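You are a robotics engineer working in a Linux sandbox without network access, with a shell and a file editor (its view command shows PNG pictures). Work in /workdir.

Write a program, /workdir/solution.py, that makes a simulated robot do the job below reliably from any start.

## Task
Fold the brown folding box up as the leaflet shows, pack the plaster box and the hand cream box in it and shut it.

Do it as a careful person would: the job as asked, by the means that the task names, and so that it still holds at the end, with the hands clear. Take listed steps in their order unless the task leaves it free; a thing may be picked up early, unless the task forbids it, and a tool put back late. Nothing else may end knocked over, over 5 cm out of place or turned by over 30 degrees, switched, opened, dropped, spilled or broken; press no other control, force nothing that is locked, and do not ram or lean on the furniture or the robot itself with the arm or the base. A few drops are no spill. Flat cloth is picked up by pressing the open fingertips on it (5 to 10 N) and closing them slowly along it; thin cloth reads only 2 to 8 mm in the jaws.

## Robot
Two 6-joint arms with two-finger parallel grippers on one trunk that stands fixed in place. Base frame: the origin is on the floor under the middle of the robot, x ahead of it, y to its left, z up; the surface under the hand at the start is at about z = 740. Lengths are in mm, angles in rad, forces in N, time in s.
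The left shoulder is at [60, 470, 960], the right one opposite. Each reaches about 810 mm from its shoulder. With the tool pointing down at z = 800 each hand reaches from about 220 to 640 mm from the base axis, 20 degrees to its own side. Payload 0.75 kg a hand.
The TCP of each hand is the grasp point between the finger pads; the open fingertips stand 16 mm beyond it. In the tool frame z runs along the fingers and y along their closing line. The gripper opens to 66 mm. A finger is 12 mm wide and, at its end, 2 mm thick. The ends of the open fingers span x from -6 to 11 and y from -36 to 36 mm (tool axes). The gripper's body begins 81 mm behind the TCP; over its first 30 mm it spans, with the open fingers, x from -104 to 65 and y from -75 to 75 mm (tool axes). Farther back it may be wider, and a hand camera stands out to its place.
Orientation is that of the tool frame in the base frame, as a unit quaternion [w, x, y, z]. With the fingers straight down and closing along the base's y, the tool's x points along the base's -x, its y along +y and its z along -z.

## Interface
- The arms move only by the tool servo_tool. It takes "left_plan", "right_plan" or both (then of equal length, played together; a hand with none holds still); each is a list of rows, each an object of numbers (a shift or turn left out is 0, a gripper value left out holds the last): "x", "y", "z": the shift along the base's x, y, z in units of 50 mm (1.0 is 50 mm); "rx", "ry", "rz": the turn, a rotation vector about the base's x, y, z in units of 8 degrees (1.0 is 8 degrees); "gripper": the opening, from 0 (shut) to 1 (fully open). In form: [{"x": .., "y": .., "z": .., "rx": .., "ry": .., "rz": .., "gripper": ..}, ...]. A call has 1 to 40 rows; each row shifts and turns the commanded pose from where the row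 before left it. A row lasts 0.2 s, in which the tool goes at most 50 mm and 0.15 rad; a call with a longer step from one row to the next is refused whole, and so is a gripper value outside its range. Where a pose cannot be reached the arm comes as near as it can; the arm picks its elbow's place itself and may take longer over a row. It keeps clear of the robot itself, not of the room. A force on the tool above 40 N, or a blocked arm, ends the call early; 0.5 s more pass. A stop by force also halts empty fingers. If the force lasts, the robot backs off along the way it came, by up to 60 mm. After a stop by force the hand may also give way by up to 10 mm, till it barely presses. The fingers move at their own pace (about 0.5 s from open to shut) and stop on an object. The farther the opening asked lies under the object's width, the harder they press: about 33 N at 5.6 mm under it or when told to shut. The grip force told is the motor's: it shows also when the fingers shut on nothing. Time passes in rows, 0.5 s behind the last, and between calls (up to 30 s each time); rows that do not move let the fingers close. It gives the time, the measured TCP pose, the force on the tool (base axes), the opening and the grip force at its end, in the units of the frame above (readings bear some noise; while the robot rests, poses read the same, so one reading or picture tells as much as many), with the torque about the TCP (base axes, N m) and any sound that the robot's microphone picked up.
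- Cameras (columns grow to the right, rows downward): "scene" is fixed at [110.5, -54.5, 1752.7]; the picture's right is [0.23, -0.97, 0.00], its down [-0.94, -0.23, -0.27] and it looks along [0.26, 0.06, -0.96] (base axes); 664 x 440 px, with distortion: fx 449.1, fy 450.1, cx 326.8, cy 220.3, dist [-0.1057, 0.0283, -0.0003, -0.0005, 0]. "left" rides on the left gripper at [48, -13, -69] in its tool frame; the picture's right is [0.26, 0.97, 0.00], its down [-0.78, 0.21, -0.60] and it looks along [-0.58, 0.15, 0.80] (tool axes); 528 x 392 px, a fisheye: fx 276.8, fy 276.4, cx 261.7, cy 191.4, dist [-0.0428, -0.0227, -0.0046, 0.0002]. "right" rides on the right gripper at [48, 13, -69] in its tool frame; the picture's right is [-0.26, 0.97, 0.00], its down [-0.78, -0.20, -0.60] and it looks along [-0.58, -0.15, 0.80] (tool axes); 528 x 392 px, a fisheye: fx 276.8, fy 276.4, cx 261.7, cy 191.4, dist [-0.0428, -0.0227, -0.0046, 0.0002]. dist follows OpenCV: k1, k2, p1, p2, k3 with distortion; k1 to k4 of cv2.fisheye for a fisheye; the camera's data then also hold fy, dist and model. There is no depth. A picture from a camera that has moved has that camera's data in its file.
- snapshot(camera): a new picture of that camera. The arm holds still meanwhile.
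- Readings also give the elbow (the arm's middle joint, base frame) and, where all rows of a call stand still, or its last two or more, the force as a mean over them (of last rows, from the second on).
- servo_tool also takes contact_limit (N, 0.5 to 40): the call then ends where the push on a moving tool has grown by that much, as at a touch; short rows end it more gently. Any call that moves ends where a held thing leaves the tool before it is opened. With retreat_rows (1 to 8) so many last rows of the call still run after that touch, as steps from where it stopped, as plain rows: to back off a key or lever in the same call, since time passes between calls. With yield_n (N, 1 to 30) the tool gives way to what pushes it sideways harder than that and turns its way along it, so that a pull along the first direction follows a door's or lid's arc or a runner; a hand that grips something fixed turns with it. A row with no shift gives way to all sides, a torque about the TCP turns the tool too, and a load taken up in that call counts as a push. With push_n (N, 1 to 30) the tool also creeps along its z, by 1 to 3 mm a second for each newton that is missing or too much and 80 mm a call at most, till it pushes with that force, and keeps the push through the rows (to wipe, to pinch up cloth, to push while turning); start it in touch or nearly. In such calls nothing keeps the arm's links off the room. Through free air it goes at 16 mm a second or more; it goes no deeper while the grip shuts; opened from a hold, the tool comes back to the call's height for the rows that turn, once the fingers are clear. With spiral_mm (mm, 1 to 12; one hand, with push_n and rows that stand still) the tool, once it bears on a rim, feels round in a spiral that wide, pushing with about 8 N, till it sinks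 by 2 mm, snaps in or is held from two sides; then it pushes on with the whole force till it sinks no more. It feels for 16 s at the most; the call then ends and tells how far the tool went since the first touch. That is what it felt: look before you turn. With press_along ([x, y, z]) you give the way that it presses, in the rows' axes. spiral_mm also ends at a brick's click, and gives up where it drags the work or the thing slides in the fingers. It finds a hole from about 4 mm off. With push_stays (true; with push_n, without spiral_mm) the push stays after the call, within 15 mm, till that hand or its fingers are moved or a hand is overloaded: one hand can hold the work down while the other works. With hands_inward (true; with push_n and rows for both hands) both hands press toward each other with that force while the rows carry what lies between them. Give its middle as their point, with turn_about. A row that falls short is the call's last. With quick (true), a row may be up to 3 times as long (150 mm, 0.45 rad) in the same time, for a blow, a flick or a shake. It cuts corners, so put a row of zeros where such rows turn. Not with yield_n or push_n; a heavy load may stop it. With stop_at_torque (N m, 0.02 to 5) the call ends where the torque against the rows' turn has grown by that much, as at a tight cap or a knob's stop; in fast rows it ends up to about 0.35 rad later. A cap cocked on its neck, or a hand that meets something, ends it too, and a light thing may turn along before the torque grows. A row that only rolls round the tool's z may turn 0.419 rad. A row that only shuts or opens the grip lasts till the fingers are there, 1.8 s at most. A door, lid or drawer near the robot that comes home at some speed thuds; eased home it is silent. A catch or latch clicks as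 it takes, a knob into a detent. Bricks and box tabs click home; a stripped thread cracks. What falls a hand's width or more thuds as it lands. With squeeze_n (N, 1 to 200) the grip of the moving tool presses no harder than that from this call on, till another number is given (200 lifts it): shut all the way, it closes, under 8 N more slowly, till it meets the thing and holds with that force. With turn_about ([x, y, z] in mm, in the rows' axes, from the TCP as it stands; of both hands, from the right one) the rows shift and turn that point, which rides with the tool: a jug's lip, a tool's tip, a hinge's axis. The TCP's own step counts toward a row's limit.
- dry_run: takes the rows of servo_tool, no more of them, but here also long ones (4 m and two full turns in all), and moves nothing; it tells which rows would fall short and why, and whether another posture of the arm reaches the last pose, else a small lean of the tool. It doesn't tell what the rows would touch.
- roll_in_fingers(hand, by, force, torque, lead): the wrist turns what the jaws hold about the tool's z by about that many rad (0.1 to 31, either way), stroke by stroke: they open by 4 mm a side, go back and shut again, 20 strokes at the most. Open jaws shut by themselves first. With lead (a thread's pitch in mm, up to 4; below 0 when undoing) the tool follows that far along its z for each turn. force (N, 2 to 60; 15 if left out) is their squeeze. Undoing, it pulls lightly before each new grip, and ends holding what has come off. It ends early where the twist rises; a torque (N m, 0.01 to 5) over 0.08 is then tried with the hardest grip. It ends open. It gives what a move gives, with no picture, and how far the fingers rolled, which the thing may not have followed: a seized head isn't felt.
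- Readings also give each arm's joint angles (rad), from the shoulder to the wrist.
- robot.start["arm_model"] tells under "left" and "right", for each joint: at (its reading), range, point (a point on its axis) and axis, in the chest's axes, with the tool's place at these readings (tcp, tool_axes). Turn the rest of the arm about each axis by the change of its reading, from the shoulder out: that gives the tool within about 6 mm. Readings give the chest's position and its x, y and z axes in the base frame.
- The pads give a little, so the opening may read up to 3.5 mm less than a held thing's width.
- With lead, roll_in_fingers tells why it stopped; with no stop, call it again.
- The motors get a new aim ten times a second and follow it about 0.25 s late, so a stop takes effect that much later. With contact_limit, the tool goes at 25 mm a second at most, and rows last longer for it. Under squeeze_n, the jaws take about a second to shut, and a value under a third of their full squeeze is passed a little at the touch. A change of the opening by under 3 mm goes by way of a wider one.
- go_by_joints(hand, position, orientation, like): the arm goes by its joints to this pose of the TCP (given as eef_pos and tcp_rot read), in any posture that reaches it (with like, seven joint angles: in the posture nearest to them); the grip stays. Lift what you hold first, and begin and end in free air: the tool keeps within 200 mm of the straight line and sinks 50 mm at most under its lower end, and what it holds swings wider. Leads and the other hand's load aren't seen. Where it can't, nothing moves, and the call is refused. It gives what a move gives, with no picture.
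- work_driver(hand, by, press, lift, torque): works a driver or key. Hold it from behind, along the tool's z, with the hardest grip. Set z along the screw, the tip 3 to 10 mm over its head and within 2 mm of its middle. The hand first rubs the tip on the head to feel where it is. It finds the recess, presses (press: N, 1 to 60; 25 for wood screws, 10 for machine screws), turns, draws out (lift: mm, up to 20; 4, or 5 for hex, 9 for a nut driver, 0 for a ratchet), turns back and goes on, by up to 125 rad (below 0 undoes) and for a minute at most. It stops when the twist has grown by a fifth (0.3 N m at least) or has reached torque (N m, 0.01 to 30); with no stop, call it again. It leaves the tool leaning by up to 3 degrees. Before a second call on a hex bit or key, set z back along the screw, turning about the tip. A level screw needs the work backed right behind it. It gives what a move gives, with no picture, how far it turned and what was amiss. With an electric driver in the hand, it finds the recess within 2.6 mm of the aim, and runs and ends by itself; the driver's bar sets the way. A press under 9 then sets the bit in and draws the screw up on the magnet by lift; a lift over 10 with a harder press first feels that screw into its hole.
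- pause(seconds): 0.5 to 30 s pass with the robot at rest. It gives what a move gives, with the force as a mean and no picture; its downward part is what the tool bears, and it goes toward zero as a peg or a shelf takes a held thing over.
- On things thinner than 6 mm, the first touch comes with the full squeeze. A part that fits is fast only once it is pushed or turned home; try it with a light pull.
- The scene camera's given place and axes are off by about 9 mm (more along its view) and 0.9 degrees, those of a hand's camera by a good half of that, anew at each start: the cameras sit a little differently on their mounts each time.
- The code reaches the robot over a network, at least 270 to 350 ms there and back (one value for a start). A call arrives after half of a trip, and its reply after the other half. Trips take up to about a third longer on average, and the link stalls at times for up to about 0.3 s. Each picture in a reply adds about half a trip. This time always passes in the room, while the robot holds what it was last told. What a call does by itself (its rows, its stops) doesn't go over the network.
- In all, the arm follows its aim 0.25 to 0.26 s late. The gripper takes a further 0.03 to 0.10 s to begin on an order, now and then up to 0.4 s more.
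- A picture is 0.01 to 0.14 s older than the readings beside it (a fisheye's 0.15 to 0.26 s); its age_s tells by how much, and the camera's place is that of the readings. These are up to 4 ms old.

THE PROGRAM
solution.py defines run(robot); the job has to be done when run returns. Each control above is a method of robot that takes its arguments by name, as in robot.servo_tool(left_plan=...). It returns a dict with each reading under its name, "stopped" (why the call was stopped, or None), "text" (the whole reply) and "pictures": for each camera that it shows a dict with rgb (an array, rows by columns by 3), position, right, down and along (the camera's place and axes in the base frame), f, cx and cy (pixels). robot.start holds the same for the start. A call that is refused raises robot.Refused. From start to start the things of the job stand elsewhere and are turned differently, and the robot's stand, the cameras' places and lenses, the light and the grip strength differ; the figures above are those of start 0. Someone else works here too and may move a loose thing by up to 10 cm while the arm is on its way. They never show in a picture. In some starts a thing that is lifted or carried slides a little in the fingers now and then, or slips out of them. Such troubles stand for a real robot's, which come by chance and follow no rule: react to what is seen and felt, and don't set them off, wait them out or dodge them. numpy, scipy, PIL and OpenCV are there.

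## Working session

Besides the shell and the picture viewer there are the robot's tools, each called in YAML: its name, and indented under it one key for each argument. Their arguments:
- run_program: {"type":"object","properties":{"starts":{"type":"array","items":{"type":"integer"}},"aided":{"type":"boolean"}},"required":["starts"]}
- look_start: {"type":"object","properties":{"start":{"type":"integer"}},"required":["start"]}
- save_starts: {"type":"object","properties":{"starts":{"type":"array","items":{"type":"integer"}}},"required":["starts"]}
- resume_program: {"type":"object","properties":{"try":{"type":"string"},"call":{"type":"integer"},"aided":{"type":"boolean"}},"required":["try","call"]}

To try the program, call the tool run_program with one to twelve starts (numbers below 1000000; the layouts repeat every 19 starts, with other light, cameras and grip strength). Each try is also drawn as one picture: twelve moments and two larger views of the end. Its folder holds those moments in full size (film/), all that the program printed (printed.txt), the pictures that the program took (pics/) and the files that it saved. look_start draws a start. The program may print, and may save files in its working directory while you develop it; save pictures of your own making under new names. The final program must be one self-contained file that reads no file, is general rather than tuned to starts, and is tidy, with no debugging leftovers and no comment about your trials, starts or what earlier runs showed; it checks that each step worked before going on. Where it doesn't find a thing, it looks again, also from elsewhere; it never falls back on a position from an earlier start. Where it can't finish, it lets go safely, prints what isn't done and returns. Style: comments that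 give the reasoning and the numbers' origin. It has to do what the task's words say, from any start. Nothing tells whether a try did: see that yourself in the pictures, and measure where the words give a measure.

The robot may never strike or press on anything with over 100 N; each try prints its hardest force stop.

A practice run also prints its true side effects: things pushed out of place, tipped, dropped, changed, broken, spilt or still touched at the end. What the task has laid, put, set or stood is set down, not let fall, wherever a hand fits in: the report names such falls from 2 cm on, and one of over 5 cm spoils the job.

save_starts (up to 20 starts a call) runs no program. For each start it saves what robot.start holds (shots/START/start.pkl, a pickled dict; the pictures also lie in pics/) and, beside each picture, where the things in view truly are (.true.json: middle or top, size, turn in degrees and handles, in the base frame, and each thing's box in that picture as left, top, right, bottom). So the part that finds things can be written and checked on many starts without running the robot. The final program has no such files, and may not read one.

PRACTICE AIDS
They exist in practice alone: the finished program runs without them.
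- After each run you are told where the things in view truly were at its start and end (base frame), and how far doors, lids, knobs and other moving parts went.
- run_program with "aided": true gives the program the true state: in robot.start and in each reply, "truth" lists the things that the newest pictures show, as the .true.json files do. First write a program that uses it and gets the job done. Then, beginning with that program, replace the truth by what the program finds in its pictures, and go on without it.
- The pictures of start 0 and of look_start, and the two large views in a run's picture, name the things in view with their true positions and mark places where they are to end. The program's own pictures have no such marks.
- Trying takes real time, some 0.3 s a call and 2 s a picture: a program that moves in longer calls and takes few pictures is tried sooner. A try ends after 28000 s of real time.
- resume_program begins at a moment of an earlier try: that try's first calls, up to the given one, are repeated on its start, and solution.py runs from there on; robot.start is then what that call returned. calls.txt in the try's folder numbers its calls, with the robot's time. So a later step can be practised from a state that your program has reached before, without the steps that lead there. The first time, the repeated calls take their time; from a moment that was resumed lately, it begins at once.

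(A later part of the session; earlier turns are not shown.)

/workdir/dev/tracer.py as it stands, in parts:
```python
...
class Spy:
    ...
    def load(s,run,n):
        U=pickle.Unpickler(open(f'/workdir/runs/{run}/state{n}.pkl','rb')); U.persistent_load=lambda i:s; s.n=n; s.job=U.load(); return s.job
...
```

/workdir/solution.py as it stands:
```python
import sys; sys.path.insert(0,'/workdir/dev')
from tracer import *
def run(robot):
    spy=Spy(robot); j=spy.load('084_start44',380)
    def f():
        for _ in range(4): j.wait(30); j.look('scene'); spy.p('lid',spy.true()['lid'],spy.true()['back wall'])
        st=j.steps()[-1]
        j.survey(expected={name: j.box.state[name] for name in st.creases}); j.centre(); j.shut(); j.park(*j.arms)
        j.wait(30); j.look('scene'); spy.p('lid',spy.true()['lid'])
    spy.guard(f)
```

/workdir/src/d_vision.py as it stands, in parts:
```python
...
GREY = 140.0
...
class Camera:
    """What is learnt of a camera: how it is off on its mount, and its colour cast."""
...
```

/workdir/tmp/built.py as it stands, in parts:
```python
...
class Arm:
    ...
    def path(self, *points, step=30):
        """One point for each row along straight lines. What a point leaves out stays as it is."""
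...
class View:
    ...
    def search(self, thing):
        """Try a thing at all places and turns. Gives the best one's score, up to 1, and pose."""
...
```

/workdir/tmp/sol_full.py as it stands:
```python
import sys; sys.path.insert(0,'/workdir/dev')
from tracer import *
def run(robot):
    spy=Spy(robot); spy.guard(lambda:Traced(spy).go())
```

resume_program:
  try: "084_start44"
  call: 380
  aided: true

```text
start 44: the program ran to its end; ended at 1176 s after 22 calls; force stops 0; side effects: none; picture: runs/086_start44/film.png
truly, at the start (base frame, mm): brown folding box middle [412.0, 76.0, 741.0], turned 28.0 degrees; plaster box middle [567.0, -120.0, 751.0], turned -144.0 degrees; brown folding box inside top [412.0, 77.0, 743.0], turned 28.0 degrees; hand cream box middle [478.0, -262.0, 753.0], turned 107.0 degrees; brown folding box back wall middle [364.0, 167.0, 741.0], turned to -0.0 degrees (shut 90.0, open 0.0); brown folding box right back ear middle [465.0, 219.0, 741.0], turned to 0.0 degrees (shut 90.0, open 0.0); brown folding box lid middle [319.0, 254.0, 741.0], turned to -0.0 degrees (shut 90.0, open 0.0); brown folding box left front ear middle [360.0, -68.0, 741.0], turned to -0.0 degrees (shut 90.0, open 0.0); brown folding box right lid wing middle [407.0, 304.0, 741.0], turned to 0.0 degrees (shut 90.0, open 0.0); brown folding box left back ear middle [265.0, 114.0, 741.0], turned to 0.0 degrees (shut 90.0, open 0.0); yellow-taped parcel middle [338.0, -385.0, 761.0], turned -93.0 degrees; brown folding box right side middle [513.0, 128.0, 741.0], turned to -0.0 degrees (shut 90.0, open 0.0); brown folding box inner wall middle [488.0, -68.0, 741.0], turned to -0.0 degrees (shut 90.0, open 0.0); brown folding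 box left lid wing middle [227.0, 209.0, 741.0], turned to 0.0 degrees (shut 90.0, open 0.0); brown folding box wall top middle [475.0, -42.0, 741.0], turned to -0.0 degrees (shut 90.0, open 0.0); brown folding box left side middle [312.0, 23.0, 741.0], turned to -0.0 degrees (shut 90.0, open 0.0)
truly, at the end (base frame, mm): brown folding box middle [395.0, 72.0, 741.0], turned 2.0 degrees; brown folding box inside top [395.0, 74.0, 743.0], turned 2.0 degrees; orange-taped parcel middle [338.0, -478.0, 766.0], turned -87.0 degrees; yellow-taped parcel middle [338.0, -385.0, 761.0], turned -93.0 degrees; purple-taped parcel middle [338.0, -571.0, 763.0], turned -91.0 degrees; green face cloth middle [458.0, 583.0, 758.0], its own corners [[379.0, 586.0, 745.0], [461.0, 515.0, 743.0], [606.0, 630.0, 743.0], [356.0, 632.0, 743.0]], 39% lying open; red-taped parcel middle [338.0, -664.0, 765.0], turned -88.0 degrees; route basket middle [515.0, -570.0, 787.0], turned -90.0 degrees; brown folding box back wall middle [392.0, 150.0, 768.0], turned to 87.8 degrees (shut 90.0, open 0.0); green-taped parcel middle [338.0, -757.0, 768.0], turned -89.0 degrees; brown folding box lid middle [395.0, 79.0, 792.0], turned to 94.4 degrees (shut 90.0, open 0.0); brown folding box left lid wing middle [314.0, 73.0, 771.0], turned to 92.5 degrees (shut 90.0, open 0.0); brown folding box left side middle [309.0, 68.0, 768.0], turned to 89.9 degrees (shut 90.0, open 0.0)
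truly, parts that move: brown folding box back wall turns from 90 (shut) to 0 (open) degrees: -0 at the start, -1.7 to 90.5 on the way, 87.8 at the end; brown folding box right back ear turns from 90 (shut) to 0 (open) degrees: 0 at the start, -73.5 to 151.5 on the way, 89.5 at the end; brown folding box lid turns from 90 (shut) to 0 (open) degrees: -0 at the start, -0.5 to 94.4 on the way, 94.4 at the end; brown folding box left front ear turns from 90 (shut) to 0 (open) degrees: -0 at the start, -76.4 to 150.2 on the way, 89.6 at the end; brown folding box right lid wing turns from 90 (shut) to 0 (open) degrees: 0 at the start, -0.2 to 156.5 on the way, 92.9 at the end; brown folding box left back ear turns from 90 (shut) to 0 (open) degrees: 0 at the start, -69.9 to 148.7 on the way, 89.5 at the end; brown folding box right side turns from 90 (shut) to 0 (open) degrees: -0 at the start, -0 to 160.6 on the way, 90 at the end; brown folding box inner wall turns from 90 (shut) to 0 (open) degrees: -0 at the start, -3.4 to 108.9 on the way, 96.1 at the end
```

save_starts:
  starts: [72,73,74,75,76,77,78,79,80,81,82,83,84,85,86,87,88,89,90,91]

```text
shots/72: start.pkl, pics/000_scene.true.json, pics/000_right.true.json, pics/000_left.true.json
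shots/73: start.pkl, pics/000_scene.true.json, pics/000_right.true.json, pics/000_left.true.json
shots/74: start.pkl, pics/000_scene.true.json, pics/000_right.true.json, pics/000_left.true.json
shots/75: start.pkl, pics/000_scene.true.json, pics/000_right.true.json, pics/000_left.true.json
shots/76: start.pkl, pics/000_scene.true.json, pics/000_right.true.json, pics/000_left.true.json
shots/77: start.pkl, pics/000_scene.true.json, pics/000_right.true.json, pics/000_left.true.json
shots/78: start.pkl, pics/000_scene.true.json, pics/000_right.true.json, pics/000_left.true.json
shots/79: start.pkl, pics/000_scene.true.json, pics/000_right.true.json, pics/000_left.true.json
shots/80: start.pkl, pics/000_scene.true.json, pics/000_right.true.json, pics/000_left.true.json
shots/81: start.pkl, pics/000_scene.true.json, pics/000_right.true.json, pics/000_left.true.json
shots/82: start.pkl, pics/000_scene.true.json, pics/000_right.true.json, pics/000_left.true.json
shots/83: start.pkl, pics/000_scene.true.json, pics/000_right.true.json, pics/000_left.true.json
shots/84: start.pkl, pics/000_scene.true.json, pics/000_right.true.json, pics/000_left.true.json
shots/85: start.pkl, pics/000_scene.true.json, pics/000_right.true.json, pics/000_left.true.json
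shots/86: start.pkl, pics/000_scene.true.json, pics/000_right.true.json, pics/000_left.true.json
shots/87: start.pkl, pics/000_scene.true.json, pics/000_right.true.json, pics/000_left.true.json
shots/88: start.pkl, pics/000_scene.true.json, pics/000_right.true.json, pics/000_left.true.json
shots/89: start.pkl, pics/000_scene.true.json, pics/000_right.true.json, pics/000_left.true.json
shots/90: start.pkl, pics/000_scene.true.json, pics/000_right.true.json, pics/000_left.true.json
shots/91: start.pkl, pics/000_scene.true.json, pics/000_right.true.json, pics/000_left.true.json
```

```bash
cd /workdir; W=150 dev/lf 086 | tail -22; cat > dev/cams.py <<'E'
import glob,json,os,numpy as np,re
seen={}
for f in glob.glob('/workdir/shots/*/pics/*scene.json')+glob.glob('/workdir/runs/0[789]*/pics/000_scene.json'):
    n=int(re.search(r'(?:shots/|start)(\d+)',f)[1]); j=json.load(open(f)); run='runs' in f and n>18
    v=np.array(j['position'])-[388,80,740]; seen[n]=(round(np.degrees(np.arccos(v[2]/np.linalg.norm(v)))),round(np.degrees(np.arctan2(v[1],v[0]))),round(np.linalg.norm(v)/j['f'],1),run or seen.get(n,[0]*4)[3])
print(' '.join(f"{n}{'*' if v[3] else ''}:{v[0]}/{v[1]}/{v[2]}" for n,v in sorted(seen.items(),key=lambda x:-x[1][0]) if v[0]>24),len(seen))
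E
python3 dev/cams.py
```

```text
381  front=90 top=83 inner=96 back=88 lid=94 flap=85 NFE=90 NBE=90 NW=92 FFE=90 FBE=90 FW=93 box(395,74,3,0) cream(356,80,16,92,0) plaster(423,83,14,-
382 lid 94.4 87.8
384 lid 94.4 87.8
386 lid 94.4 87.8
388 lid 94.4 87.8
390  NS=90 FS=90
391    see err [-4.1 -2.1 -0. ] back 88/88~1 lid 88/94~1 flap 92/85~10 120/120 128/131 186/187
392 shut:442 R(-1,-59,83) e(-1,1,1) F(-3,-2,1) 
393 shut:443 R(3,-60,55) e(3,0,-1) F(0,0,1) 
394 shut:445 L(0,148,173) e(0,-1,0) F(-1,-1,-2) 
399    see err [-4.2 -1.6  0. ] lid 87/94~0 flap 71/85~10 94/97 122/122 186/188
402 lid 94.4
402 END {'front': 90, 'top': 83, 'inner': 96, 'back': 88, 'lid': 94, 'flap': 85, 'NS': 90, 'NFE': 90, 'NBE': 90, 'NW': 92, 'FS': 90, 'FFE': 90, 'FBE':
57*:60/106/1.9 78:50/-97/2.7 28*:48/-130/3.2 74:45/108/2.2 13:43/142/3.2 7:43/97/2.0 88:42/-130/2.9 59*:42/-105/2.7 34*:38/-135/2.3 36*:25/-138/2.8 67
```

save_starts:
  starts: [200,201,202,203,204,205,206,207,208,209,210,211,212,213,214,215,216,217,218,219]

```text
shots/200: start.pkl, pics/000_scene.true.json, pics/000_right.true.json, pics/000_left.true.json
shots/201: start.pkl, pics/000_scene.true.json, pics/000_right.true.json, pics/000_left.true.json
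shots/202: start.pkl, pics/000_scene.true.json, pics/000_right.true.json, pics/000_left.true.json
shots/203: start.pkl, pics/000_scene.true.json, pics/000_right.true.json, pics/000_left.true.json
shots/204: start.pkl, pics/000_scene.true.json, pics/000_right.true.json, pics/000_left.true.json
shots/205: start.pkl, pics/000_scene.true.json, pics/000_right.true.json, pics/000_left.true.json
shots/206: start.pkl, pics/000_scene.true.json, pics/000_right.true.json, pics/000_left.true.json
shots/207: start.pkl, pics/000_scene.true.json, pics/000_right.true.json, pics/000_left.true.json
shots/208: start.pkl, pics/000_scene.true.json, pics/000_right.true.json, pics/000_left.true.json
shots/209: start.pkl, pics/000_scene.true.json, pics/000_right.true.json, pics/000_left.true.json
shots/210: start.pkl, pics/000_scene.true.json, pics/000_right.true.json, pics/000_left.true.json
shots/211: start.pkl, pics/000_scene.true.json, pics/000_right.true.json, pics/000_left.true.json
shots/212: start.pkl, pics/000_scene.true.json, pics/000_right.true.json, pics/000_left.true.json
shots/213: start.pkl, pics/000_scene.true.json, pics/000_right.true.json, pics/000_left.true.json
shots/214: start.pkl, pics/000_scene.true.json, pics/000_right.true.json, pics/000_left.true.json
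shots/215: start.pkl, pics/000_scene.true.json, pics/000_right.true.json, pics/000_left.true.json
shots/216: start.pkl, pics/000_scene.true.json, pics/000_right.true.json, pics/000_left.true.json
shots/217: start.pkl, pics/000_scene.true.json, pics/000_right.true.json, pics/000_left.true.json
shots/218: start.pkl, pics/000_scene.true.json, pics/000_right.true.json, pics/000_left.true.json
shots/219: start.pkl, pics/000_scene.true.json, pics/000_right.true.json, pics/000_left.true.json
```

save_starts:
  starts: [220,221,222,223,224,225,226,227,228,229,230,231,232,233,234,235,236,237,238,239]

```text
shots/220: start.pkl, pics/000_scene.true.json, pics/000_right.true.json, pics/000_left.true.json
shots/221: start.pkl, pics/000_scene.true.json, pics/000_right.true.json, pics/000_left.true.json
shots/222: start.pkl, pics/000_scene.true.json, pics/000_right.true.json, pics/000_left.true.json
shots/223: start.pkl, pics/000_scene.true.json, pics/000_right.true.json, pics/000_left.true.json
shots/224: start.pkl, pics/000_scene.true.json, pics/000_right.true.json, pics/000_left.true.json
shots/225: start.pkl, pics/000_scene.true.json, pics/000_right.true.json, pics/000_left.true.json
shots/226: start.pkl, pics/000_scene.true.json, pics/000_right.true.json, pics/000_left.true.json
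shots/227: start.pkl, pics/000_scene.true.json, pics/000_right.true.json, pics/000_left.true.json
shots/228: start.pkl, pics/000_scene.true.json, pics/000_right.true.json, pics/000_left.true.json
shots/229: start.pkl, pics/000_scene.true.json, pics/000_right.true.json, pics/000_left.true.json
shots/230: start.pkl, pics/000_scene.true.json, pics/000_right.true.json, pics/000_left.true.json
shots/231: start.pkl, pics/000_scene.true.json, pics/000_right.true.json, pics/000_left.true.json
shots/232: start.pkl, pics/000_scene.true.json, pics/000_right.true.json, pics/000_left.true.json
shots/233: start.pkl, pics/000_scene.true.json, pics/000_right.true.json, pics/000_left.true.json
shots/234: start.pkl, pics/000_scene.true.json, pics/000_right.true.json, pics/000_left.true.json
shots/235: start.pkl, pics/000_scene.true.json, pics/000_right.true.json, pics/000_left.true.json
shots/236: start.pkl, pics/000_scene.true.json, pics/000_right.true.json, pics/000_left.true.json
shots/237: start.pkl, pics/000_scene.true.json, pics/000_right.true.json, pics/000_left.true.json
shots/238: start.pkl, pics/000_scene.true.json, pics/000_right.true.json, pics/000_left.true.json
shots/239: start.pkl, pics/000_scene.true.json, pics/000_right.true.json, pics/000_left.true.json
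```

save_starts:
  starts: [240,241,242,243,244,245,246,247,248,249,250,251,252,253,254,255,256,257,258,259]

```text
shots/240: start.pkl, pics/000_scene.true.json, pics/000_right.true.json, pics/000_left.true.json
shots/241: start.pkl, pics/000_scene.true.json, pics/000_right.true.json, pics/000_left.true.json
shots/242: start.pkl, pics/000_scene.true.json, pics/000_right.true.json, pics/000_left.true.json
shots/243: start.pkl, pics/000_scene.true.json, pics/000_right.true.json, pics/000_left.true.json
shots/244: start.pkl, pics/000_scene.true.json, pics/000_right.true.json, pics/000_left.true.json
shots/245: start.pkl, pics/000_scene.true.json, pics/000_right.true.json, pics/000_left.true.json
shots/246: start.pkl, pics/000_scene.true.json, pics/000_right.true.json, pics/000_left.true.json
shots/247: start.pkl, pics/000_scene.true.json, pics/000_right.true.json, pics/000_left.true.json
shots/248: start.pkl, pics/000_scene.true.json, pics/000_right.true.json, pics/000_left.true.json
shots/249: start.pkl, pics/000_scene.true.json, pics/000_right.true.json, pics/000_left.true.json
shots/250: start.pkl, pics/000_scene.true.json, pics/000_right.true.json, pics/000_left.true.json
shots/251: start.pkl, pics/000_scene.true.json, pics/000_right.true.json, pics/000_left.true.json
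shots/252: start.pkl, pics/000_scene.true.json, pics/000_right.true.json, pics/000_left.true.json
shots/253: start.pkl, pics/000_scene.true.json, pics/000_right.true.json, pics/000_left.true.json
shots/254: start.pkl, pics/000_scene.true.json, pics/000_right.true.json, pics/000_left.true.json
shots/255: start.pkl, pics/000_scene.true.json, pics/000_right.true.json, pics/000_left.true.json
shots/256: start.pkl, pics/000_scene.true.json, pics/000_right.true.json, pics/000_left.true.json
shots/257: start.pkl, pics/000_scene.true.json, pics/000_right.true.json, pics/000_left.true.json
shots/258: start.pkl, pics/000_scene.true.json, pics/000_right.true.json, pics/000_left.true.json
shots/259: start.pkl, pics/000_scene.true.json, pics/000_right.true.json, pics/000_left.true.json
```

```bash
cd /workdir; python3 dev/cams.py; cat > dev/lights.py <<'E'
import sys,glob,pickle,os; sys.path[:0]=['/workdir/src']
from d_vision import *
R=[]
for d in glob.glob('/workdir/shots/*'):
    n=int(os.path.basename(d)); st=pickle.load(open(d+'/start.pkl','rb'))
    for c,p in st['pictures'].items():
        g=Camera(p).gains; R.append((n,c[0],GREY/g.mean(),g[0]/g[2],g[1]/np.sqrt(g[0]*g[2]),bool((g==1).all())))
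for i,name in((2,'bright'),(3,'blue'),(4,'magenta')):
    S=sorted(R,key=lambda r:r[i]); print(name,[f'{r[0]}{r[1]}:{r[i]:.2f}' for r in S[:5]+S[len(S)//2:len(S)//2+1]+S[-5:]])
print('nogain',[r[:2] for r in R if r[5]])
E
python3 dev/lights.py
```

```text
215:65/105/1.9 57*:60/106/1.9 222:53/-93/2.4 78:50/-97/2.7 28*:48/-130/3.2 205:46/100/2.1 74:45/108/2.2 13:43/142/3.2 7:43/97/2.0 88:42/-130/2.9 59*:42/-105/2.7 34*:38/-135/2.3 231:29/109/2.7 214:26/-117/2.4 36*:25/-138/2.8 127
bright ['91r:101.82', '85l:109.19', '215r:109.92', '3l:111.37', '14r:115.17', '214l:142.11', '18l:187.28', '200l:189.86', '86l:193.21', '82l:193.22', '244r:204.17']
blue ['225s:0.93', '213r:0.95', '233l:0.97', '81s:0.98', '91l:0.99', '230r:1.12', '235r:1.29', '16r:1.29', '229l:1.31', '75s:1.32', '90s:1.36']
magenta ['229l:0.94', '204s:0.95', '247r:0.95', '225l:0.95', '244s:0.95', '9s:0.98', '238s:1.01', '241l:1.01', '236l:1.01', '240l:1.01', '211r:1.02']
nogain [(88, 'r')]
```

```bash
cd /workdir; cp tmp/sol_full.py solution.py
```

```text
(no output)
```

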